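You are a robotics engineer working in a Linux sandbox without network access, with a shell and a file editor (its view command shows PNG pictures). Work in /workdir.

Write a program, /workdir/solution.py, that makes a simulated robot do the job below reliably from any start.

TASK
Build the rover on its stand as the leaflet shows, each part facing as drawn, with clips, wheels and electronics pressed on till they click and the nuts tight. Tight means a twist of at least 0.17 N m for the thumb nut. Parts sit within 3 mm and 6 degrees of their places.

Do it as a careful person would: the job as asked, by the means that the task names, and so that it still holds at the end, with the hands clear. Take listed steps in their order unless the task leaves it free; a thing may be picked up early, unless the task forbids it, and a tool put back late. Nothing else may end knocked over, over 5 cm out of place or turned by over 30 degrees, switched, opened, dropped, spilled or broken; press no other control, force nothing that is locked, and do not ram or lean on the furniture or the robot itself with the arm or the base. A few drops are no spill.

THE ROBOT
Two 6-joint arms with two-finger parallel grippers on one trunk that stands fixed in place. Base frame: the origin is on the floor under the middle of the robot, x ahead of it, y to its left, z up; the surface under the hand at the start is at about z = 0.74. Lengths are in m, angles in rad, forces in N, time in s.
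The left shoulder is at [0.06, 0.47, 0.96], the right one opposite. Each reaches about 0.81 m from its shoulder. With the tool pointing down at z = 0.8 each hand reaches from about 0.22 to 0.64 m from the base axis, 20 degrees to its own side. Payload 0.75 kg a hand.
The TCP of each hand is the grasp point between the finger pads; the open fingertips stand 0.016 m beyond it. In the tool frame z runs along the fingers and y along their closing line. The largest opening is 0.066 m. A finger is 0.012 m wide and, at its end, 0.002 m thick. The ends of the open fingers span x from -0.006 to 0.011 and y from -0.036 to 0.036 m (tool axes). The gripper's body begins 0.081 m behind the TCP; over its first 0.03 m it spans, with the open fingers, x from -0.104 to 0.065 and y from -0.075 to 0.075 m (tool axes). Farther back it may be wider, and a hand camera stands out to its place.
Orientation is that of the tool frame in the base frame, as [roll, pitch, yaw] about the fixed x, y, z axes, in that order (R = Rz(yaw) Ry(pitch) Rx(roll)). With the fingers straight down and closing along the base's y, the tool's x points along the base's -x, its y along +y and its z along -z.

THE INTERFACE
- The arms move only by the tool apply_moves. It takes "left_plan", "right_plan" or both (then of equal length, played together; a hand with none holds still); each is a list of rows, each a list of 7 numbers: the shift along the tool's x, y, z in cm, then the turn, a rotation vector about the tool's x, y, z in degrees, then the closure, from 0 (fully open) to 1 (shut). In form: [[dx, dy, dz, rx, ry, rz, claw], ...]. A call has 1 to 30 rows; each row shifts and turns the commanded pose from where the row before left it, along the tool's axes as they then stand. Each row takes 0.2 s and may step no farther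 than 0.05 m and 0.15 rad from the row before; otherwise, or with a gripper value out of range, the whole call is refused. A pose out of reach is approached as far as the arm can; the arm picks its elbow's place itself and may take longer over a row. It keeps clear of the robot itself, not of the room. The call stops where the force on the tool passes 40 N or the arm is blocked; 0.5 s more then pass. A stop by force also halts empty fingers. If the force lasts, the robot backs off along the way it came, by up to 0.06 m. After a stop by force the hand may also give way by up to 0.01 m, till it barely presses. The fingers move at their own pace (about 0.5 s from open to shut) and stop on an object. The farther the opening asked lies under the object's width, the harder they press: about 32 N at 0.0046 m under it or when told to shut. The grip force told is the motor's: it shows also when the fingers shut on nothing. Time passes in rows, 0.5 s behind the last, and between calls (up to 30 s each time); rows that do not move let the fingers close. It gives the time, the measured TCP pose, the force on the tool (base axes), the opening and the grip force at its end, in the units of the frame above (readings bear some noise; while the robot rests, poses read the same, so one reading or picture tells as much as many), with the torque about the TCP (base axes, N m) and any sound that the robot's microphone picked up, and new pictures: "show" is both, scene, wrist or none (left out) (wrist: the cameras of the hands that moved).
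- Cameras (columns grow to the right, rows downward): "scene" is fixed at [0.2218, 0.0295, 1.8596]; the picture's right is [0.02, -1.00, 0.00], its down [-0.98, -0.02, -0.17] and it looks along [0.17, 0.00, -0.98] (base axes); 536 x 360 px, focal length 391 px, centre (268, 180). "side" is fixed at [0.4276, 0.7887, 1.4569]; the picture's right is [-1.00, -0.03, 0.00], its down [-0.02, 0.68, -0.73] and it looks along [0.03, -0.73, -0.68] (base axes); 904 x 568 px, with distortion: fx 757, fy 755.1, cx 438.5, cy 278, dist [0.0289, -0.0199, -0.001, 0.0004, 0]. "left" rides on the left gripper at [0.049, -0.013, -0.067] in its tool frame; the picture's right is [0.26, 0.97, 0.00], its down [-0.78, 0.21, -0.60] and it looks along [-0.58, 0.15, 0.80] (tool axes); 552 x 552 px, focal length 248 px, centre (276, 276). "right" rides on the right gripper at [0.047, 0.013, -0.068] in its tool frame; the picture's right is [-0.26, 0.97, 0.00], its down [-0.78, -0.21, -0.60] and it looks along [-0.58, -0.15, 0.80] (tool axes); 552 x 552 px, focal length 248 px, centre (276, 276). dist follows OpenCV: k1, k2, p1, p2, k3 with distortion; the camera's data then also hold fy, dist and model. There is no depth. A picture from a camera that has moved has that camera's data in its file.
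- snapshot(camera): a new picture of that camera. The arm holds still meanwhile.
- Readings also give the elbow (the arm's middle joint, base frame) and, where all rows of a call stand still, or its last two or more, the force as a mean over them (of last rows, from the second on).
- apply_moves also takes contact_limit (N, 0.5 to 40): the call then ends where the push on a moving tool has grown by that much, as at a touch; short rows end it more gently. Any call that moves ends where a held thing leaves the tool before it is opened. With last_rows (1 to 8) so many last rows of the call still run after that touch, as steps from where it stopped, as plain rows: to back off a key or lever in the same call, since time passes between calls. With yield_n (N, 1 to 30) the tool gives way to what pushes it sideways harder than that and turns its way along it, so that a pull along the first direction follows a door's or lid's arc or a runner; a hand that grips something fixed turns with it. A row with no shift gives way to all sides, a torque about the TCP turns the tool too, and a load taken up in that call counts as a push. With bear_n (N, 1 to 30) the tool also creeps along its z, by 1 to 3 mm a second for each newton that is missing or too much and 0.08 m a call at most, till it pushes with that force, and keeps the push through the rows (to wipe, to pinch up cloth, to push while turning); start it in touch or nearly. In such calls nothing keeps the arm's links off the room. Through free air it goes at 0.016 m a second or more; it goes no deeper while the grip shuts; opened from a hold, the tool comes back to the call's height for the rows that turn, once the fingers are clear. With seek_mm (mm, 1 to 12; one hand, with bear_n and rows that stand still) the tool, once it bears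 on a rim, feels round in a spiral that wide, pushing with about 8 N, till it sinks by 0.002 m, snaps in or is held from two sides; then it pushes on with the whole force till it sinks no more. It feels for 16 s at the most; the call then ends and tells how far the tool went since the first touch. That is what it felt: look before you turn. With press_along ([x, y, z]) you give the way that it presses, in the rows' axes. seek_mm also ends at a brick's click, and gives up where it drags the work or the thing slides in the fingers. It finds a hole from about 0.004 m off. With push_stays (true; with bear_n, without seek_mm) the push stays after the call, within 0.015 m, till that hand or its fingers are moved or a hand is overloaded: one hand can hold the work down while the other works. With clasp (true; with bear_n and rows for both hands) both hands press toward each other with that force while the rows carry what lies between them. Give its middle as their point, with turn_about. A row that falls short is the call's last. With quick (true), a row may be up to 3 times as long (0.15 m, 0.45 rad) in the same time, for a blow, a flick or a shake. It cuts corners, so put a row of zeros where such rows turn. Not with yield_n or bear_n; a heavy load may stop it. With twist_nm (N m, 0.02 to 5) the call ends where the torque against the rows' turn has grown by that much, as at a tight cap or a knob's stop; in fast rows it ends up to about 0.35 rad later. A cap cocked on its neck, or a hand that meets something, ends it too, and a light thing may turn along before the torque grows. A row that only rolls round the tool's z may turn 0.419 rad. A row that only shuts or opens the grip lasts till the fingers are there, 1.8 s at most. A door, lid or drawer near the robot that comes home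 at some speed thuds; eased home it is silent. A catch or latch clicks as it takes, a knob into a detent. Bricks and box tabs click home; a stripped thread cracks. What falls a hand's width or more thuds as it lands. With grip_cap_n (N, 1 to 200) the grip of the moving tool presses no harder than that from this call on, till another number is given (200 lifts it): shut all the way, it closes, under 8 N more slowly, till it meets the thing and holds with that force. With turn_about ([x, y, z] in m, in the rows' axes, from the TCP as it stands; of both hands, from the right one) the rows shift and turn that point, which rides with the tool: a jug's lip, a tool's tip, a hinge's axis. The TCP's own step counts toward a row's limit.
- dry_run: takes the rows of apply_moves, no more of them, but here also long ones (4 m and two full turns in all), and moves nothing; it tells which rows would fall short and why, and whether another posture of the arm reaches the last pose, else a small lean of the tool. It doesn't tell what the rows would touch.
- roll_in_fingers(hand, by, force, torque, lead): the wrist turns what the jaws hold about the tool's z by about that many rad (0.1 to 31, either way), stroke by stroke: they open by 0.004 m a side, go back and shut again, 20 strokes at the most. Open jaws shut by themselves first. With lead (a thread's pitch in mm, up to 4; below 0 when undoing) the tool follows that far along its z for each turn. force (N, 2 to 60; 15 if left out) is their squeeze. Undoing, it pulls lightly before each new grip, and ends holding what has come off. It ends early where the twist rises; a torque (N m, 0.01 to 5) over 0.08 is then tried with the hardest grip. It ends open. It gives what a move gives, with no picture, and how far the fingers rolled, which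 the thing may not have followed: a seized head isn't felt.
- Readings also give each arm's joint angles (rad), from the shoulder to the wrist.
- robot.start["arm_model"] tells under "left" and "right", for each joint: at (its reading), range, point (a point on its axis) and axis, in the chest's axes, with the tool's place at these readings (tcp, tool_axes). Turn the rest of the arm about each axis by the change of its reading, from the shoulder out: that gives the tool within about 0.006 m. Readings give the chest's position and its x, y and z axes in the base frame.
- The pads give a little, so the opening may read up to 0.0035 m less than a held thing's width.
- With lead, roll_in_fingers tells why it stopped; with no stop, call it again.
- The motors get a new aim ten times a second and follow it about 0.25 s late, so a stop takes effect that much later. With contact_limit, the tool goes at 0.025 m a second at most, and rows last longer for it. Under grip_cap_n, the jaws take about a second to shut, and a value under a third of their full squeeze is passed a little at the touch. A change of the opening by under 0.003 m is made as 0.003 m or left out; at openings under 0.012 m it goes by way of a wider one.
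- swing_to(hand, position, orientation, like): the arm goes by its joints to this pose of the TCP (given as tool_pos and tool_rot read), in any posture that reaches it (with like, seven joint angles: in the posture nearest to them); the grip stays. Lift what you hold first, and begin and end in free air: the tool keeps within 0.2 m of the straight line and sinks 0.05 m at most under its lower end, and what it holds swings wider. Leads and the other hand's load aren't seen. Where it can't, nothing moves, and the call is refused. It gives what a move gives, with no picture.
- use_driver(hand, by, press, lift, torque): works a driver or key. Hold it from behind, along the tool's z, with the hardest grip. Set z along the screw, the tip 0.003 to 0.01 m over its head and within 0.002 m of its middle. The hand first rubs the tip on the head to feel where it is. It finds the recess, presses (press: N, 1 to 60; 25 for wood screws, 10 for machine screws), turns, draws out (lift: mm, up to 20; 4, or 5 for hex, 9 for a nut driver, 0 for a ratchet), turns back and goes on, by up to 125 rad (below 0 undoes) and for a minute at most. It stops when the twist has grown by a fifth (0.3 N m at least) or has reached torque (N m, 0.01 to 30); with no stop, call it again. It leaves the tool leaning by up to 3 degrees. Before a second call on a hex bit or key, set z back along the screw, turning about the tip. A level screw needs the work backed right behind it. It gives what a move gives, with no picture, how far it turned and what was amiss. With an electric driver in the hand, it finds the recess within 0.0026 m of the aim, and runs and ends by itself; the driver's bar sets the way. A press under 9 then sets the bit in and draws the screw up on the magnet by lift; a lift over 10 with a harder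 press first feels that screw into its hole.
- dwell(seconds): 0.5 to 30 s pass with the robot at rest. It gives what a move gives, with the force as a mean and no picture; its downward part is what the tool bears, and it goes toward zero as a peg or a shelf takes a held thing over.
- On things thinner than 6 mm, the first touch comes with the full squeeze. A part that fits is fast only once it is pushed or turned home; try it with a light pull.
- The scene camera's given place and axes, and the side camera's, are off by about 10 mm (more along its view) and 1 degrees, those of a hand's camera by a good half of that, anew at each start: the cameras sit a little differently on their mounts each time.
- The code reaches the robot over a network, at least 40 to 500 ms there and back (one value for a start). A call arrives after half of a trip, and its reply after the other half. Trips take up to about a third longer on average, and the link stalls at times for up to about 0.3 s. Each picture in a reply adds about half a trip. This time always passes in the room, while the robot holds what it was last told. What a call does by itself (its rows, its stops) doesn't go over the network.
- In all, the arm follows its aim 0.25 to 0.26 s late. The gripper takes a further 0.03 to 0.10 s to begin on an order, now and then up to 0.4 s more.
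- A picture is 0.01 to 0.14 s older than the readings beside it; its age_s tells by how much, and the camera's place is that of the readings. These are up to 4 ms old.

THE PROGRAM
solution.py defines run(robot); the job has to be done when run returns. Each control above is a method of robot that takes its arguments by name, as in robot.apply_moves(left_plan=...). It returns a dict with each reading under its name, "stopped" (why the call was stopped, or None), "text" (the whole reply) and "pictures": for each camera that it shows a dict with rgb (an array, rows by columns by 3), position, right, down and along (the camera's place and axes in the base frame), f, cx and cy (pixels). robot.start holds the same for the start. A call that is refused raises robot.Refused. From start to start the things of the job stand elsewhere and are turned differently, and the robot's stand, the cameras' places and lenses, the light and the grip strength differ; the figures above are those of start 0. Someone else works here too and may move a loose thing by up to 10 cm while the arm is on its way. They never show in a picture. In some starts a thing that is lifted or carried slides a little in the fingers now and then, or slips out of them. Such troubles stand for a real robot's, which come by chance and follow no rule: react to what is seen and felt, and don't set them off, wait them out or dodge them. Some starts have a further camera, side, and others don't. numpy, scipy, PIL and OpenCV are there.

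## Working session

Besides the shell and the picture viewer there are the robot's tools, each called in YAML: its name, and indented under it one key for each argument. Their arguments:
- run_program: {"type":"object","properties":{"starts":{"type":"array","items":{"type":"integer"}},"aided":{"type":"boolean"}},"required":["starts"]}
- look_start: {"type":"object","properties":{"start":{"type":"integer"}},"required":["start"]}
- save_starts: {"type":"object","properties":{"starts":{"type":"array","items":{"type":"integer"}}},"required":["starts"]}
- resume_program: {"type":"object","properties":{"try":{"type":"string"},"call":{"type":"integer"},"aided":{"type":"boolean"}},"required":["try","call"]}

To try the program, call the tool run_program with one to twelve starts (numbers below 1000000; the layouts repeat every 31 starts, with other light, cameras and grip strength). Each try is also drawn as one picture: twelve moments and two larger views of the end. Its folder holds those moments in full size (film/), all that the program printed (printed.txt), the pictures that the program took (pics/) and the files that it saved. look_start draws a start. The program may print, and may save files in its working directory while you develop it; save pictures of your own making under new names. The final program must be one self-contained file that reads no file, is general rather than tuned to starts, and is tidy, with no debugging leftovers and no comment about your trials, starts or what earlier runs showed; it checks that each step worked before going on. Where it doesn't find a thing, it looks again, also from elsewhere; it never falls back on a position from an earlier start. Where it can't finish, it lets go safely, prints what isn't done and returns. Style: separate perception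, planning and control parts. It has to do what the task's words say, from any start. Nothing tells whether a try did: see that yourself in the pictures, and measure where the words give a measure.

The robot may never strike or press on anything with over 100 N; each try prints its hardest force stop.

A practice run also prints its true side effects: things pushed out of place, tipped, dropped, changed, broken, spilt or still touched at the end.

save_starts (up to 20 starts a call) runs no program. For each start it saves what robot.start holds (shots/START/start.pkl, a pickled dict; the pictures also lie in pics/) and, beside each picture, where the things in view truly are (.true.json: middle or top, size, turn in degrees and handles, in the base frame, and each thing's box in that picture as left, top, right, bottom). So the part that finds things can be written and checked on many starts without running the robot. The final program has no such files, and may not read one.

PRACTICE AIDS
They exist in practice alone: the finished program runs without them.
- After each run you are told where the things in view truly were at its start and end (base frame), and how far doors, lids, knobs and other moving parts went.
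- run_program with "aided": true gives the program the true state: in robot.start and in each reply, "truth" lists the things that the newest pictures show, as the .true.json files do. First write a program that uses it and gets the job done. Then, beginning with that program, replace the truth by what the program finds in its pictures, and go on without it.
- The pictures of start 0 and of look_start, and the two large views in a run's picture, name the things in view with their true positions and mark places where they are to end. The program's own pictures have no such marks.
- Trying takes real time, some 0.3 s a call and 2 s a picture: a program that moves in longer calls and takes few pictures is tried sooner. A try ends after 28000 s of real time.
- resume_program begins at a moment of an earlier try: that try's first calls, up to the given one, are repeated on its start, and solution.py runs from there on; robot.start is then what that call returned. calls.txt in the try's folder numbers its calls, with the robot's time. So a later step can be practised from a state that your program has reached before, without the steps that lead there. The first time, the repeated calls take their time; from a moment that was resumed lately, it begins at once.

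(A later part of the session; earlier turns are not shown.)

```bash
cd /workdir && wc -l src/*.py && grep -n "THREAD\|TWIST" src/*.py
```

```text
   215 src/a_geometry.py
   276 src/b_models.py
   119 src/b_zrobot.py
   384 src/c_vision.py
   327 src/d_map.py
   260 src/e_finder.py
   153 src/f_planning.py
   287 src/f_transfer.py
   226 src/g_control.py
   171 src/h_job.py
   369 src/i_handling.py
   235 src/j_build.py
  3022 total
src/b_models.py:9:THREAD_LEAD, THREAD_TURN = 0.8 / (2 * np.pi), 37.0
src/b_models.py:10:SEATED_TWIST, TIGHT_TWIST = 0.15, 0.25
src/i_handling.py:355:            if nut.turned > 1.6 * THREAD_TURN:
src/i_handling.py:357:            height = max(THREAD_TURN - nut.turned, 0) * THREAD_LEAD + (nut.levels[0] - nut.T)[2, 3] - 0.5
src/i_handling.py:360:            stalled = arm.wind(poses[:5], TIGHT_TWIST) if stage == 1 else arm.wind(poses, SEATED_TWIST)
src/i_handling.py:363:            stage = stage + 1 if stage == 1 or stalled and nut.turned > 0.8 * THREAD_TURN else 0
```

```bash
cd /workdir && cat src/i_handling.py
```

```text
class Fitting:
    """A held part on its way into a seat."""

    def __init__(self, visit, host):
        self.arm, self.load, self.seat, self.host = visit.arm, visit.arm.held, visit.stop.seat, host
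        self.within = inv(host.T) @ self.load.kind.nearest(host.T @ self.seat.T, visit.T @ self.load.T)
        self.way = host.T[:3, :3] @ self.seat.way
        self.tips, self.planned = apply(inv(self.within) @ self.seat.T, self.seat.tips), visit.T

    def tip(self):
        """The middle of the points that touch first, in the tool's frame."""
        return apply(self.load.T, self.tips.mean(0))

    def aim(self, short, aside=0, turn=0.0):
        """The tool's pose with the part so far short of home, shifted aside and turned about its way."""
        home = self.host.T @ self.within
        return pose(aside - self.way * short) @ spin(turn * self.way, apply(home, self.tips.mean(0))) @ home @ inv(self.load.T)

    def onward(self, start, distance):
        """The tool's pose, turned as at a start, with the tips so much farther along their way than they are now."""
        return pose(apply(self.arm.tool(), self.tip()) + self.way * distance - apply(start, self.tip())) @ start

    def push(self, force):
        return force * self.host.T[:3, :3] @ (self.seat.way + self.seat.lean)

    def strayed(self):
        """Whether the part has shifted so much in the fingers that the hand would leave its planned way."""
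        miss = gap(self.planned @ pose(PAD), self.aim(0) @ pose(PAD))
        return norm(miss[:3]) > 9 or norm(miss[3:]) > 12 * DEG

    def misses(self):
        return apply(self.host.T @ self.within, self.tips) - apply(self.arm.tool() @ self.load.T, self.tips)

    def short(self):
        """How far the hindmost tip is from home."""
        return (self.misses() @ self.way).max()

    def aside(self):
        miss = self.misses().mean(0)
        return self.way * (self.way @ miss) - miss


class Handler(Station):
    """Takes parts up and puts them down or into their seats."""

    def pinpoint(self, picture, part):
        """Makes sure that a part is where the map has it, or finds it close by."""
        poses = [spin(angle * DEG * EZ, part.middle()) @ part.T for angle in (0, -12, 12)]
        others = [other for other in self.world.parts if other is not part]
        results = []
        for T in [part.T] + [T for _, T in match_poses(picture, part.shape, poses, 12, others)[:2]]:
            trial = Part(part.kind, T)
            fit = Fit([(picture, trial)], [Finder.tie(trial)], others).run(6, 400)
            results.append((fit.quality(trial)[0] + 0.05 * (T is part.T), trial.T))
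        quality, T = max(results, key=lambda entry: entry[0])
        shift = np.abs(apply(T, part.shape.corners) - apply(part.kind.nearest(part.T, T), part.shape.corners)).max()
        note("pinpoint", part.kind.name, round(quality, 2), round(shift, 1))  #D
        if quality < 0.35:
            part.absences = 9
            raise Trouble(f"the {part.kind.name} is not where it was")
        if shift > 2.5:
            self.world.moved(part, T)

    def close_on(self, visit, part, narrowest, widest):
        """Brings the open fingers around a part and shuts them. They have to stop between two openings."""
        arm, grip = visit.arm, inv(part.T) @ visit.T
        arm.set_opening(visit.grasp.opening)
        self.go(arm, straight(arm.chain, visit.T, 40 * EZ)[-1], still=2, show="wrist")
        picture = arm.picture()
        self.pinpoint(picture, part)
        self.world.observe(picture, part, True)
        note_look(self, arm, picture, part)  #D
        arm.close_in(part.T @ grip, PAD, -EZ, [16], show="wrist")
        self.look(arm, part)
        arm.reach_in(part.T @ grip, [10, 4, 0])
        arm.set_opening(0, show="wrist")
        if not narrowest < arm.opening < widest:
            arm.failures.append(arm.tool())
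            arm.set_opening(visit.grasp.opening)
            arm.glide(pose(visit.stop.out) @ arm.tool())
            part.absences = 9
            raise Trouble(f"the {part.kind.name} is not properly between the fingers")

    def lift(self, visit, part, grip):
        """Makes a pinched part the hand's load and raises it, after drawing it out from under the rover if need be."""
        arm = visit.arm
        self.world.remove(part)
        arm.held = Load(part.kind, inv(arm.tool()) @ part.T, grip, arm.opening + 1)
        arm.held.refused = visit.grasp.cost >= CARRY_ONLY
        arm.held.settle(arm.picture(), self.world.parts)
        rover = Room([other.solid() for other in self.world.parts if other.seat or other.kind is STAND])
        if part.seat is None and Router(arm.chain, arm.bodies()[1:], rover).headroom(arm.tool(), 0 * EZ) < 3:
            arm.glide(pose(self.router(arm).sidestep(arm.tool())) @ arm.tool())
        arm.glide(pose(1.2 * visit.stop.out) @ arm.tool(), show="wrist")
        self.look(arm)

    def take(self, visit, part):
        grasp = visit.grasp
        square = inv(part.T) @ part.kind.nearest(part.T, visit.T @ inv(grasp.T)) @ grasp.T
        widest = max(width for _, axis, width, _ in part.kind.pinches if abs(axis @ grasp.T[:3, 1]) > 0.9 and width < grasp.opening)
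        self.close_on(visit, part, grasp.width - 5.5, widest + 2.5)
        self.lift(visit, part, square)

    def fetch(self, visit, part):
        """Catches a part however it lies, and lays it down where the hands get at it well."""
        grip = inv(part.T) @ visit.T
        self.close_on(visit, part, 2.5, OPENING)
        self.lift(visit, part, grip)
        self.unload(visit.arm)

    def let_go(self, arm, opening, seat=None, levels=None):
        """Opens the fingers and lifts the hand. Returns the part that it leaves."""
        arm.relax()
        part = Part(arm.held.kind, arm.tool() @ arm.held.T, seat, levels)
        arm.set_opening(opening)
        arm.held = None
        self.world.parts.append(part)
        arm.glide(pose(35 * EZ) @ arm.tool(), show="wrist")
        return part

    def park(self, visit):
        arm = visit.arm
        goal = arm.held.kind.nearest(visit.stop.T, visit.T @ arm.held.T)
        self.go(arm, straight(arm.chain, goal @ inv(arm.held.T), 18 * EZ)[-1], still=2, show="wrist")
        self.look(arm)
        arm.close_in(goal @ inv(arm.held.T), PAD, -EZ, [6])
        arm.glide(pose(-2 * EZ) @ goal @ inv(arm.held.T))
        part = self.let_go(arm, visit.grasp.opening)
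        part.T = part.kind.settled(part.T)
        picture = arm.picture()
        self.pinpoint(picture, part)
        self.world.observe(picture, part, True)
        note_look(self, arm, picture, part)  #D

    def rehearse(self, visit):
        """Looks at a host with the empty hand, from where a large load will hide it."""
        arm, seat = visit.arm, visit.stop.seat
        arm.set_opening(visit.grasp.opening)
        self.go(arm, straight(arm.chain, visit.T, (seat.depth + 8) * EZ)[-1], still=2, show="wrist")
        self.look(arm, self.world.of(seat.host)[0], True)

    def unload(self, arm):
        """Lays a load down as it hangs in the fingers, and looks how it came to lie."""
        T = plan_unloading(self.world, arm)
        if T is None:
            raise Trouble(f"there is no room to lay the {arm.held.kind.name} down")
        self.go(arm, arm.chain.solve(pose(20 * EZ) @ T))
        arm.close_in(T, PAD, -EZ, [10, 4, 0])
        part = self.let_go(arm, arm.opening + 12)
        self.world.remove(part)
        self.search_around(part.middle())

    def gauge(self, fitting):
        """Looks how far the held part is from home. One that tips the rover by a shallow seat's rim has not got in at all."""
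        picture = self.look(fitting.arm, fitting.host)[0]
        if fitting.seat.kind in (BATTERY, MOTOR) and self.world.tipped(picture):
            return fitting.seat.depth
        return fitting.short()

    def enter(self, fitting, aside, turn):
        """Nears a seat and feels whether the held part goes in."""
        arm, depth, rim, way = fitting.arm, fitting.seat.depth, fitting.seat.rim, fitting.way
        arm.close_in(fitting.aim(depth, aside, turn), fitting.tip(), way, [11, 7], show="wrist")
        self.look(arm, fitting.host)
        self.check_pose(fitting)
        arm.close_in(fitting.aim(depth, aside, turn), fitting.tip(), way, [4.5, 2])
        note("before", fitting.misses().mean(0), gap(arm.tool(), fitting.aim(depth))[3:] / DEG)  #D
        if fitting.seat.fix == "squeeze":
            arm.glide(fitting.aim(rim - 3, aside, turn), step=1.5, push=fitting.push(1.5), show="wrist")
        else:
            arm.glide(fitting.aim(rim - 7, aside, turn), step=2.5, show="wrist")
        short = self.gauge(fitting)
        note("probe", aside, round(turn / DEG, 1), fitting.misses().mean(0), fitting.misses() @ way, arm.force)  #D
        return short < rim - (1.2 if fitting.seat.fix == "squeeze" else 2.3)

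    @staticmethod
    def check_pose(fitting):
        if fitting.strayed():
            raise Trouble(f"the {fitting.seat.kind.name} has shifted in the fingers")

    def slide(self, fitting):
        """Moves a part that has entered its seat on, as far as it goes without force. Returns whether that is home.

        A wheel goes by short steps and a light push, as a long step that is held up would tip the rover.
        """
        arm, seat, start = fitting.arm, fitting.seat, fitting.aim(0)
        end = seat.slack - 2 if seat.fix == "screw" else 1.5 if seat.fix == "squeeze" else 0
        stride, push = (3, fitting.push(1.5)) if seat.fix == "squeeze" else (12, None)
        short, before = fitting.short(), np.inf
        while end + 1 < short < before - stride / 6 and norm(fitting.aside()) < 4.5 and not arm.clicked():
            arm.glide(fitting.onward(start, min(stride, short - end + 3)), step=stride / 4, push=push, show="wrist")
            short, before = self.gauge(fitting), short
            note("advance", fitting.misses().mean(0), fitting.misses() @ fitting.way, arm.force)  #D
        return short < seat.slack

    def press(self, fitting):
        """Pushes harder and harder till the part clicks or something gives way."""
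        arm, seat = fitting.arm, fitting.seat
        arm.aim, rest, start = arm.reading, arm.posture(), apply(arm.tool(), PAD)
        for force in (6, 9, 12, 16, 20, 25):
            if arm.clicked() or norm(apply(arm.tool(), PAD) - start) > seat.slack + 2:
                break
            arm.follow([rest], 2, push=fitting.push(force))
            note("push", force, arm.force, apply(arm.tool(), PAD) - start)  #D

    def back_out(self, fitting):
        """Draws the held part straight out of its seat."""
        arm = fitting.arm
        arm.glide(pose(fitting.way * min(fitting.short() - fitting.seat.depth - 16, 0)) @ arm.tool(), show="wrist")

    def insert(self, fitting):
        """Brings a held part home in its seat, trying places around the likeliest one."""
        arm, seat, presses = fitting.arm, fitting.seat, 0
        for aside, turn in search_pattern(fitting.way, norm(np.ptp(fitting.tips, axis=0)), 1.5 if seat.kind is WHEEL else 0.9):
            if self.enter(fitting, aside, turn) and self.slide(fitting):
                if seat.fix != "click":
                    return
                self.press(fitting)
                presses += 1
            if seat.fix in ("click", "squeeze") and arm.clicked():
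                return
            if presses == 2:
                break
            self.back_out(fitting)
            self.look(arm, fitting.host, True)
        arm.held.refused = True
        arm.failures.append(fitting.planned)
        raise Trouble(f"the {seat.kind.name} does not go home in its seat")

    def misfit(self, part, pictures):
        """How well pictures show a part near its seat, its pose, and how far off that is as a share of what is allowed."""
        host, others = self.world.of(part.seat.host)[0], [other for other in self.world.parts if other is not part]
        home, results = part.kind.nearest(host.T @ part.seat.T, part.T), []
        for T, reach, favour in ((home, 3, 0.05), (part.T, 8, 0)):
            trial = Part(part.kind, T)
            fit = Fit([(picture, trial) for picture in pictures], [Tie(trial, reach / 2, reach * 0.6 * DEG)], others).run(reach, 400)
            results.append((fit.quality(trial)[0] + favour, trial.T))
        quality, T = max(results, key=lambda entry: entry[0])
        miss = gap(home, part.kind.nearest(T, home))
        note("misfit", part.kind.name, len(pictures), round(quality, 2), miss * [1, 1, 1, 57, 57, 57])  #D
        return quality, T, max(norm(miss[:3]) / 3, norm(miss[3:]) / (6 * DEG))

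    def confirm(self, arm, part, caught):
        """Makes sure that a part that was let go sits in its seat; in doubt it looks from two more sides.

        caught: whether it was heard or felt to take hold, so that only clear pictures can tell otherwise.
        """
        host = self.world.of(part.seat.host)[0]
        pictures = [self.look(arm, host, True)[0]]
        quality, T, share = self.misfit(part, pictures)
        if quality < 0.42 or share > 0.7:
            outward = unit((part.middle() - arm.chain.shoulder) * [1, 1, 0])
            for side in SIDES:
                picture = self.view(arm, part.middle(), 140, unit(0.5 * outward + 0.6 * side * np.cross(EZ, outward) - EZ))
                if picture:
                    self.world.observe(picture, host, True)
                    note_look(self, arm, picture, host)  #D
                    pictures.append(picture)
            quality, T, share = self.misfit(part, pictures)
        if quality < (0.15 if caught else 0.33):
            self.world.remove(part)
            self.search_around(part.middle())
            raise Trouble(f"the {part.kind.name} is not in its seat")
        if share > (1.6 if caught else 1) and quality > 0.33:
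            part.levels = [T]
            self.world.moved(part, T)
            raise Trouble(f"the {part.kind.name} sits askew")

    def mount(self, visit):
        arm, seat, host = visit.arm, visit.stop.seat, self.world.of(visit.stop.seat.host)[0]
        fitting, arm.sounds = Fitting(visit, host), ""
        self.check_pose(fitting)
        self.go(arm, straight(arm.chain, fitting.aim(seat.depth + 12), 10 * EZ)[-1], still=2, show="wrist")
        self.look(arm, host, True)
        self.check_pose(fitting)
        try:
            self.insert(fitting)
        except Trouble:
            if arm.gripping() and not arm.clicked():
                arm.relax()
                self.back_out(fitting)
                raise
        note("seated", fitting.misses().mean(0))  #D
        part = self.let_go(arm, visit.grasp.opening, seat, [host.T @ seat.T])
        if seat.fix in ("screw", "squeeze"):
            self.look(arm, host, True)
        else:
            self.confirm(arm, part, arm.clicked())
            part.fast = seat.fix == "drop" or arm.clicked()

    def overhang(self, arm, wheel):
        """How much farther than usual a wheel, which may droop, stands out on its shaft."""
        host, others = self.world.of(CHASSIS)[0], [other for other in self.world.parts if other is not wheel]
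        picture, results = self.look(arm, host)[0], []
        home = host.T @ wheel.seat.T
        for out, droop in ((2, 0), (6, 0), (10, 0), (6, 16), (10, 12), (10, 24)):
            trial = Part(WHEEL, home @ pose(out * EX, rot(droop * DEG * EY)))
            fit = Fit([(picture, trial)], [Tie(trial, 3, 6 * DEG)], others).run(8, 400)
            results.append((fit.quality(trial)[0], apply(inv(home) @ trial.T, WHEEL.body.corners)[:, 0].max() - 17))
        quality, overhang = max(results)
        note("overhang", round(quality, 2), round(overhang, 1))  #D
        if quality < 0.35:
            self.confirm(arm, wheel, False)
            raise Trouble("the wheel is hard to make out")
        return max(overhang, 0)

    def squeeze(self, wheel):
        """Presses a wheel home by pinching it together with its motor, which leaves the rover at rest."""
        host = self.world.of(wheel.seat.host)[0]
        home = Part(WHEEL, host.T @ wheel.seat.T)
        visits = plan_pinch(self.arms, home, self.world.obstacles(), WHEEL_AND_MOTOR)[1]
        if not visits:
            raise Trouble("no hand can press the wheel on")
        arm, grip = visits[0].arm, inv(host.T) @ visits[0].T
        arm.set_opening(OPENING)
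        self.go(arm, straight(arm.chain, host.T @ grip, 45 * EZ)[-1], still=2, show="wrist")
        outward = pose(self.overhang(arm, wheel) * home.T[:3, 0])
        arm.close_in(outward @ host.T @ grip, PAD, -EZ, [40, 28, 17], show="wrist")
        self.look(arm, host)
        arm.reach_in(host.T @ grip, [16, 10, 4, 0])
        note("at squeeze", apply(host.T @ grip, PAD) - apply(arm.tool(), PAD), arm.hand, round(angle_between(grip[:3, 2], -EZ) / DEG))  #D
        arm.sounds = ""
        arm.set_opening(0)
        note("squeezed", apply(host.T @ grip, PAD) - apply(arm.tool(), PAD), arm.opening)  #D
        clicked, flush = arm.clicked(), 47 < arm.opening < 50
        arm.set_opening(OPENING)
        arm.glide(pose(45 * EZ) @ arm.tool(), show="wrist")
        self.confirm(arm, wheel, clicked)
        if not clicked and not flush:
            raise Trouble("the wheel does not click")
        wheel.fast = True

    def regrip(self, arm, nut, height, path):
        """Takes the open fingers along a path over a nut on its post, and shuts them on it at the end."""
        arm.glide(*(pose((height + 11) * EZ) @ nut.T @ tool for tool in path), step=5, turn=0.15, show="wrist")
        self.look(arm, nut)
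        arm.reach_in(pose(height * EZ) @ nut.T @ path[-1], [8, 5, 2.5, 0] if arm.lost else [4, 0])
        arm.set_opening(0)
        if abs(arm.opening - 22.6) > 2.5:
            raise Trouble("the thumb nut is not properly between the fingers")

    def screw(self, nut):
        """Turns a nut down its post till the twist rises, tightens it, and feels once more that it holds."""
        arm, stroke = plan_stroke(self.world, self.arms, nut)
        if arm is None:
            raise Trouble("no hand can turn the thumb nut")
        arm.set_opening(32)
        self.go(arm, straight(arm.chain, nut.T @ stroke[0], 25 * EZ)[-1], still=2, show="wrist")
        self.look(arm, nut, True)
        arm.close_in(nut.T @ stroke[0], PAD, -EZ, [19])
        stage, at = 0, 0
        while stage < 3:
            if nut.turned > 1.6 * THREAD_TURN:
                raise Trouble("the thumb nut does not get tight")
            height = max(THREAD_TURN - nut.turned, 0) * THREAD_LEAD + (nut.levels[0] - nut.T)[2, 3] - 0.5
            self.regrip(arm, nut, height, stroke[at::-1])
            poses = pose((height - 1) * EZ) @ nut.T @ stroke[1:]
            stalled = arm.wind(poses[:5], TIGHT_TWIST) if stage == 1 else arm.wind(poses, SEATED_TWIST)
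            at = int(np.argmin([norm(gap(nut.T @ tool, arm.tool())[3:]) for tool in stroke]))
            nut.turned += at * STROKE_STEP
            stage = stage + 1 if stage == 1 or stalled and nut.turned > 0.8 * THREAD_TURN else 0
            note("turn", round(nut.turned, 1), stalled, stage, at, apply(pose(height * EZ) @ nut.T @ stroke[at], PAD) - apply(arm.tool(), PAD), round(arm.opening, 1), [(t['yaw'], t['centre'][2]) for t in arm.reply.get('truth', []) if 'nut' in t['name'] and norm(t['centre'][:2] - nut.T[:2, 3] / 1000) < 0.02])  #D
            arm.set_opening(32)
        arm.glide(pose(30 * EZ) @ arm.tool(), show="wrist")
        self.look(arm, nut)
        self.confirm(arm, nut, True)
        nut.fast = True
```

```bash
cd /workdir && cat src/g_control.py; grep -n "def plan_stroke" -A32 src/f_transfer.py; sed -n 1,14p src/b_models.py; cat tmp/d26.py tmp/d27.py
```

```text
# ======================================================================================
# Control: one arm
# ======================================================================================

class Trouble(Exception):
    """A step did not go as planned."""


class Arm:
    """Moves one arm by its joints, allowing for their give and friction. Poses and postures are true ones.

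    failures: the tool's poses in which a grasp or a fitting went wrong.
    """

    STIFFNESS = np.array([45.0, 250, 230, 12, 115, 12])
    SAG = np.array([0, 2.85, 2.0, 0, 4.0, 0]) / 1000
    FRICTION = np.array([2.0, 3.5, 3.0, 1.0, 1.0, 2.0]) / 1000
    LOAD_FRICTION = np.array([0, 1.35, 0.2, 0, 0, 0]) / 1000
    DEADBAND = np.array([0.25, 0.5, 0.5, 1.0, 1.0, 2.0]) / 1000

    def __init__(self, robot, hand):
        self.robot, self.hand, side = robot, hand, 1 if hand == "left" else -1
        self.signs = np.array([-side, 1, 1, -side, 1, -side])
        self.chain = Chain((60, 470 * side, 960))
        self.home = np.array([0.35 * side, -0.5, 2.2, 0, 1.4, 0])
        self.closure, self.bias, self.held, self.sounds, self.failures = 0.0, np.eye(4), None, "", []
        self.read(robot.start)
        mount = inv(self.chain.tool(self.reading)) @ Picture(robot.start["pictures"][hand]).T
        self.calibration = Calibration(self.chain, mount)
        self.restart(self.reading, True)

    def restart(self, command, lost):
        """Takes a posture for the robot's own aim. lost: whether that is only a guess."""
        self.aim, self.command, self.told, self.lost = self.reading, command, self.chain.tool(command), lost

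    def read(self, reply):
        """Takes over a reply's readings; the tool's pose sharpens the joint angles."""
        q = np.array(reply[self.hand + "_joint angles"])[[0, 1, 3, 4, 5, 6]] * self.signs
        told = pose(np.array(reply[self.hand + "_tool_pos"]) * 1000,
                    Rotation.from_euler("xyz", reply[self.hand + "_tool_rot"]).as_matrix())
        origins, axes, _, T = self.chain.links(q)
        weights = np.repeat([1 / 0.08, 1 / 0.001], 3)
        slope = carried_along(T[:3, 3], origins, axes).T * weights[:, None]
        self.reading = q + np.linalg.solve(slope.T @ slope + np.eye(6) / 0.001 ** 2, slope.T @ (gap(T, told) * weights))
        self.opening = reply[self.hand + "_width"] * 1000
        self.force = np.array(reply.get(self.hand + "_mean force") or reply[self.hand + "_ft_force"])
        self.reply, self.sounds = reply, self.sounds + str(reply.get("heard") or "")
        if reply.get('heard'): note('HEARD', reply['heard'])  #D

    def posture(self):
        return self.calibration.true(self.reading)

    def tool(self):
        return self.chain.tool(self.posture())

    def clicked(self):
        """Whether the last thing heard was a part snapping in, and not one popping off."""
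        return self.sounds.rfind("snap") > self.sounds.rfind("pop")

    def gripping(self):
        """Whether the fingers are shut on something."""
        return self.closure == 1 and self.opening > 2.5

    def slipped(self):
        """Whether the fingers no longer have their load by the faces by which they lifted it."""
        return not self.gripping() or abs(self.opening - self.held.width) > 4

    def lead(self, q, way):
        """How far the command has to lie beyond a posture that is reached in this direction."""
        torque = self.chain.links(q)[2]
        drag = way * (self.FRICTION + self.LOAD_FRICTION * np.abs(torque))
        return drag - self.SAG * torque

    def swing(self, command):
        """Sets the robot's own aim outright. Only in free air."""
        T = self.chain.tool(command)
        self.read(self.robot.swing_to(hand=self.hand, position=(T[:3, 3] / 1000).tolist(),
                                      orientation=Rotation.from_matrix(T[:3, :3]).as_euler("xyz").tolist(),
                                      like=np.insert(command * self.signs, 2, 0).tolist()))
        self.restart(command, False)

    def spaced(self, commands):
        """Commanded postures, with more between them where a row would be too long."""
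        spaced, last = [], self.command
        for command in commands:
            for count in itertools.count(1):
                postures = last + (command - last) * np.linspace(0, 1, count + 1)[:, None]
                poses = self.chain.tool(postures)
                steps = np.array([gap(np.eye(4), inv(a) @ b) for a, b in zip(poses, poses[1:])])
                if np.linalg.norm(steps[:, :3], axis=1).max() < 48 and np.linalg.norm(steps[:, 3:], axis=1).max() < 0.145:
                    break
            spaced, last = spaced + list(postures[1:]), command
        return spaced

    def row(self, command):
        """The next row, toward a commanded posture. Rows count to two decimals; the rest goes into later ones."""
        step = gap(np.eye(4), inv(self.told) @ self.chain.tool(command))
        shift, turn = np.round(step[:3] / 10, 2), np.round(step[3:] / DEG, 2)
        self.command, self.told = command, self.told @ pose(shift * 10, rot(turn * DEG))
        return [float(value) for value in (*shift, *turn, self.closure)]

    def send(self, commands, **options):
        """Plays commanded postures. Returns False if the robot stopped or fell short."""
        commands = self.spaced(commands)
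        while commands:
            count = 30 if len(commands) > 34 else len(commands) if len(commands) <= 30 else len(commands) - 5
            rows, commands = [self.row(command) for command in commands[:count]], commands[count:]
            reply = self.robot.apply_moves(**{self.hand + "_plan": rows}, **({} if commands else options))
            self.read(reply)
            if reply["stopped"] or "out of reach" in reply["text"] or "would meet" in reply["text"]:
                note("STOPPED", self.hand, reply["stopped"] or reply["text"][:300].replace("\n", " "))  #D
                self.restart(self.reading + self.lead(self.reading, 0) / 2, True)
                return False
        return True

    def follow(self, path, still=0, push=None, **options):
        """Goes through postures, a row for each. push: a force (N) at the fingertips that swells meanwhile, then ends."""
        command, commands = self.command, []
        for goal in self.calibration.reading(np.array(path)):
            way = np.where(np.abs(goal - self.aim) > self.DEADBAND, np.sign(goal - self.aim), 0)
            self.aim = np.where(way, goal, self.aim)
            low, high = self.aim + self.lead(self.aim, -1), self.aim + self.lead(self.aim, 1)
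            command = np.where(way < 0, low, np.where(way > 0, high, np.clip(command, low, high)))
            commands.append(command)
        if push is not None:
            origins, axes, _, T = self.chain.links(self.aim)
            torque = carried_along(apply(T, FINGERTIP), origins, axes)[:, :3] @ push / 1000
            shares = np.r_[0, 0.35, 0.7, np.ones(len(commands) + 3), 0.5, 0]
            commands = list(commands + [command] * 8 + np.outer(shares, torque / self.STIFFNESS))
        return self.send(commands + commands[-1:] * still, **options)

    def paced(self, leg, speed):
        """Postures along a leg, a row apart, that start and end gently. Speed: mm a row."""
        leg = np.array(leg)
        fine = np.vstack([leg[:1]] + [sweep(a, b, 40)[1:] for a, b in zip(leg, leg[1:])])
        poses = self.chain.tool(fine)
        steps = np.array([gap(a, b) for a, b in zip(poses, poses[1:])])
        lengths = np.maximum(np.linalg.norm(steps[:, :3], axis=1) / speed, np.linalg.norm(steps[:, 3:], axis=1) / 0.14)
        marks = np.r_[0, np.cumsum(np.maximum(lengths, np.abs(np.diff(fine, axis=0)).max(1) / 0.2) + 1e-9)]
        count = int(np.ceil(marks[-1] + 1.5))
        pace = np.minimum(1, 0.25 + 0.4 * np.minimum(np.arange(count), np.arange(count)[::-1]))
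        at = np.cumsum(pace) / pace.sum() * marks[-1]
        return [np.array([np.interp(mark, marks, column) for column in fine.T]) for mark in at]

    def travel(self, legs, **options):
        if self.lost:
            with contextlib.suppress(self.robot.Refused):
                self.swing(self.reading + self.lead(self.reading, 0))
        self.bias = np.eye(4)
        return self.follow([q for leg in legs for q in self.paced(leg, 40)], **options)

    def glide(self, *poses, step=4.0, turn=0.05, still=2, **options):
        """Moves the tool straight from one nearby pose to the next, by about a step a row."""
        if not self.follow(self.line(poses, step, turn), still, **options):
            raise Trouble("the arm was stopped")

    def wind(self, poses, twist_nm):
        """Turns the tool through nearby poses. Returns whether the twist rose by so much that it ended there."""
        if self.follow(self.line(poses, 4.0, 0.15), twist_nm=twist_nm):
            return False
        if "torque grew" not in str(self.reply["stopped"]):
            raise Trouble("the arm was stopped")
        self.relax()
        return True

    def line(self, poses, step, turn):
        first = self.calibration.true(self.aim)
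        stops, path = [self.chain.tool(first)] + [self.bias @ T for T in poses], []
        for start, end in zip(stops, stops[1:]):
            miss = gap(start, end)
            count = int(max(norm(miss[:3]) / step, norm(miss[3:]) / turn)) + 1
            path += [blend(start, end, share) for share in np.linspace(0, 1, count + 1)[1:]]
        q = self.chain.solve(np.array(path))
        q[:, [3, 5]] = np.unwrap(np.vstack([first, q])[:, [3, 5]], axis=0)[1:]
        return np.clip(q, self.chain.LOW - 0.01, self.chain.HIGH + 0.01)

    def learn(self, point):
        """Allows from now on for how far the tool, at one of its points, fell short of its aim."""
        wanted = inv(self.bias) @ self.chain.tool(self.calibration.true(self.aim)) @ pose(point)
        miss = gap(self.tool() @ pose(point), wanted)
        self.bias = twist(miss * np.repeat([0.65, 0.5], 3), wanted[:3, 3]) @ self.bias

    def close_in(self, T, point, way, distances, **options):
        """Nears a pose in short steps through free air, each of which corrects the next."""
        for distance in distances:
            self.glide(pose(-way * distance) @ T, **(options if distance == distances[-1] else {}))
            self.learn(point)

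    def reach_in(self, T, distances):
        """Lowers the open fingers into a pose. If something keeps them from it, they rise again."""
        self.close_in(T, PAD, -EZ, distances)
        note("reached", apply(T, PAD) - apply(self.tool(), PAD))  #D
        if norm(apply(T, PAD) - apply(self.tool(), PAD)) > 6:
            self.failures.append(T)
            self.relax()
            self.glide(pose(30 * EZ) @ self.tool())
            raise Trouble("the open fingers meet something")

    def relax(self):
        """Takes back any push."""
        self.aim = self.reading
        self.send([self.reading + self.lead(self.reading, 0)] * 2)

    def set_opening(self, opening, **options):
        self.closure = float(np.clip(1 - opening / OPENING, 0, 1))
        self.send([self.command] * 2, **options)
        note("opening", opening, round(self.opening, 1), self.reply[self.hand + "_gripper_force"])  #D

    def picture(self):
        """The picture that came with the last move, or a new one."""
        data = (self.reply.get("pictures") or {}).get(self.hand) if self.reply is not self.robot.start else None
        if data is None:
            self.send([self.command] * 2, show="wrist")
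            data = self.reply["pictures"].get(self.hand) or self.robot.snapshot(camera=self.hand)["pictures"][self.hand]
        self.reply = {**self.reply, "pictures": None}
        return WristPicture(data, self.calibration, self.reading, self.opening, self.held is not None)

    def holds(self, kind):
        return self.held is not None and self.held.kind is kind

    def bodies(self):
        """The gripper and its load, in the tool's frame."""
        gripper = Thing(gripper_shape(self.hand, round(self.opening)), np.eye(4))
        return [gripper] + ([Thing(self.held.body, self.held.T)] if self.held else [])
265:def plan_stroke(world, arms, nut):
266-    """The arm and its tool's poses, a step of turning apart and in the nut's frame, for the best stroke to screw it on."""
267-    room, best = Room(world.obstacles(nut)), (np.inf, None, None)
268-    for arm, grasp in itertools.product(arms, grasps_of(NUT)):
269-        if grasp.T[2, 2] > -0.45 or grasp.cost:
270-            continue
271-        tools = np.array([spin(-k * STROKE_STEP * EZ) @ pose(EZ) @ grasp.T for k in range(70)])
272-        q = arm.chain.solve(nut.T @ tools)
273-        strain = np.maximum(arm.chain.strain(q), arm.chain.strain(arm.chain.solve(pose(30 * EZ) @ nut.T @ tools)))
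274-
275-        @functools.lru_cache(maxsize=None)
276-        def clear(k, opening, rise):
277-            return room.around(Thing(gripper_shape(arm.hand, opening), pose(rise * EZ) @ nut.T @ tools[k]), 1.5) >= 1.5
278-
279-        windows = [(5 / (j - i) ** 0.7 + strain[i:j + 1].mean() + 0.2 * strain[i:j + 1].max() + 1 + grasp.T[2, 2], i, j)
280-                   for i in range(45) for j in range(i + 3, i + 26) if np.abs(np.diff(q[i:j + 1], axis=0)).max() < 0.4]
281-        for cost, i, j in sorted(windows):
282-            if cost >= best[0]:
283-                break
284-            if all(clear(k % 45, 24, -1) and clear(k % 45, 32, 9) for k in range(i, j + 1)) and clear(i, 32, -1):
285-                best = (cost, arm, tools[i:j + 1])
286-    note("stroke", round(best[0], 2), best[1] and (best[1].hand, len(best[2]), round(angle_between(best[2][0][:3, 2], -EZ) / DEG)))  #D
287-    return best[1:]
# ======================================================================================
# Models of the kit. The rover's frame: x across, y to the rear, z up from the chassis plate.
# ======================================================================================

SIDES = (-1, 1)
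POSTS = [(43, 73.5), (-43, 73.5), (38, -71.5), (-38, -71.5)]
STAND_HEIGHT, PLATE, LEAFLET_LEAN = 40.0, 4.0, 30 * DEG
STAND_EDGES = [((27, 0, -PLATE), EY), ((-27, 0, -PLATE), -EY), ((0, -45.5, -PLATE), EX)]
THREAD_LEAD, THREAD_TURN = 0.8 / (2 * np.pi), 37.0
SEATED_TWIST, TIGHT_TWIST = 0.15, 0.25
CARRY_ONLY = 1.5


def mark(radius, z, at=(0, 0)):
exec(open('/workdir/dev/lib.py').read())
import re,pickle
out=[]
for run in sorted(glob.glob('/workdir/runs/04[37]_start*')):
    turns={};strokes={}
    for l in open(run+'/log.txt',errors='ignore'):
        m=re.match(r'\[(\d+)[^\]]*\] (turn|stroke) (.*)',l)
        if m: (turns if m.group(2)=='turn' else strokes)[int(m.group(1))]=m.group(3).split()
    cur=None;prev=None
    for t in read_tape(run+'/tape.pkl'):
        kw=t[2];rep=t[3]
        if t[0]-1 in strokes or t[0]==1 and 0 in strokes: cur=[run[-12:],strokes[t[0]-1][1:],[]];out.append(cur)
        if 'twist_nm' in kw and cur:
            h='left' if 'left_plan' in kw else 'right'
            tr=turns.get(t[0]) or turns.get(t[0]+1)
            if tr: cur[2].append((float(tr[0]),kw['twist_nm'],bool(rep['stopped']),prev[h+'_torque'][2],rep[h+'_torque'][2],int(tr[3])))
        if isinstance(rep,dict) and 'left_torque' in rep: prev=rep
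pickle.dump(out,open('tmp/nuts.pkl','wb'))
import pickle,numpy as np
for run,st,rows in pickle.load(open('tmp/nuts.pkl','rb')):
    if len(rows)<3: continue
    free=[r[4] for r in rows if not r[2] and r[0]<30]
    early=[f'{r[0]:.0f}' for r in rows if r[2] and r[0]<30]
    late=' '.join((f"{r[0]:.0f}"+('T' if r[1]>.2 else '')+('!' if r[2] else f"({(r[4]-np.median(free or [0]))*100:.0f})")) for r in rows if r[0]>=34.5)
    print(run[-3:],''.join(st).replace("'",'').replace('left','l').replace('right','r'),f'{np.median(free or [0])*100:.0f}±{np.std(free or [0])*100:.0f}',','.join(early),'|',late[:110])
```

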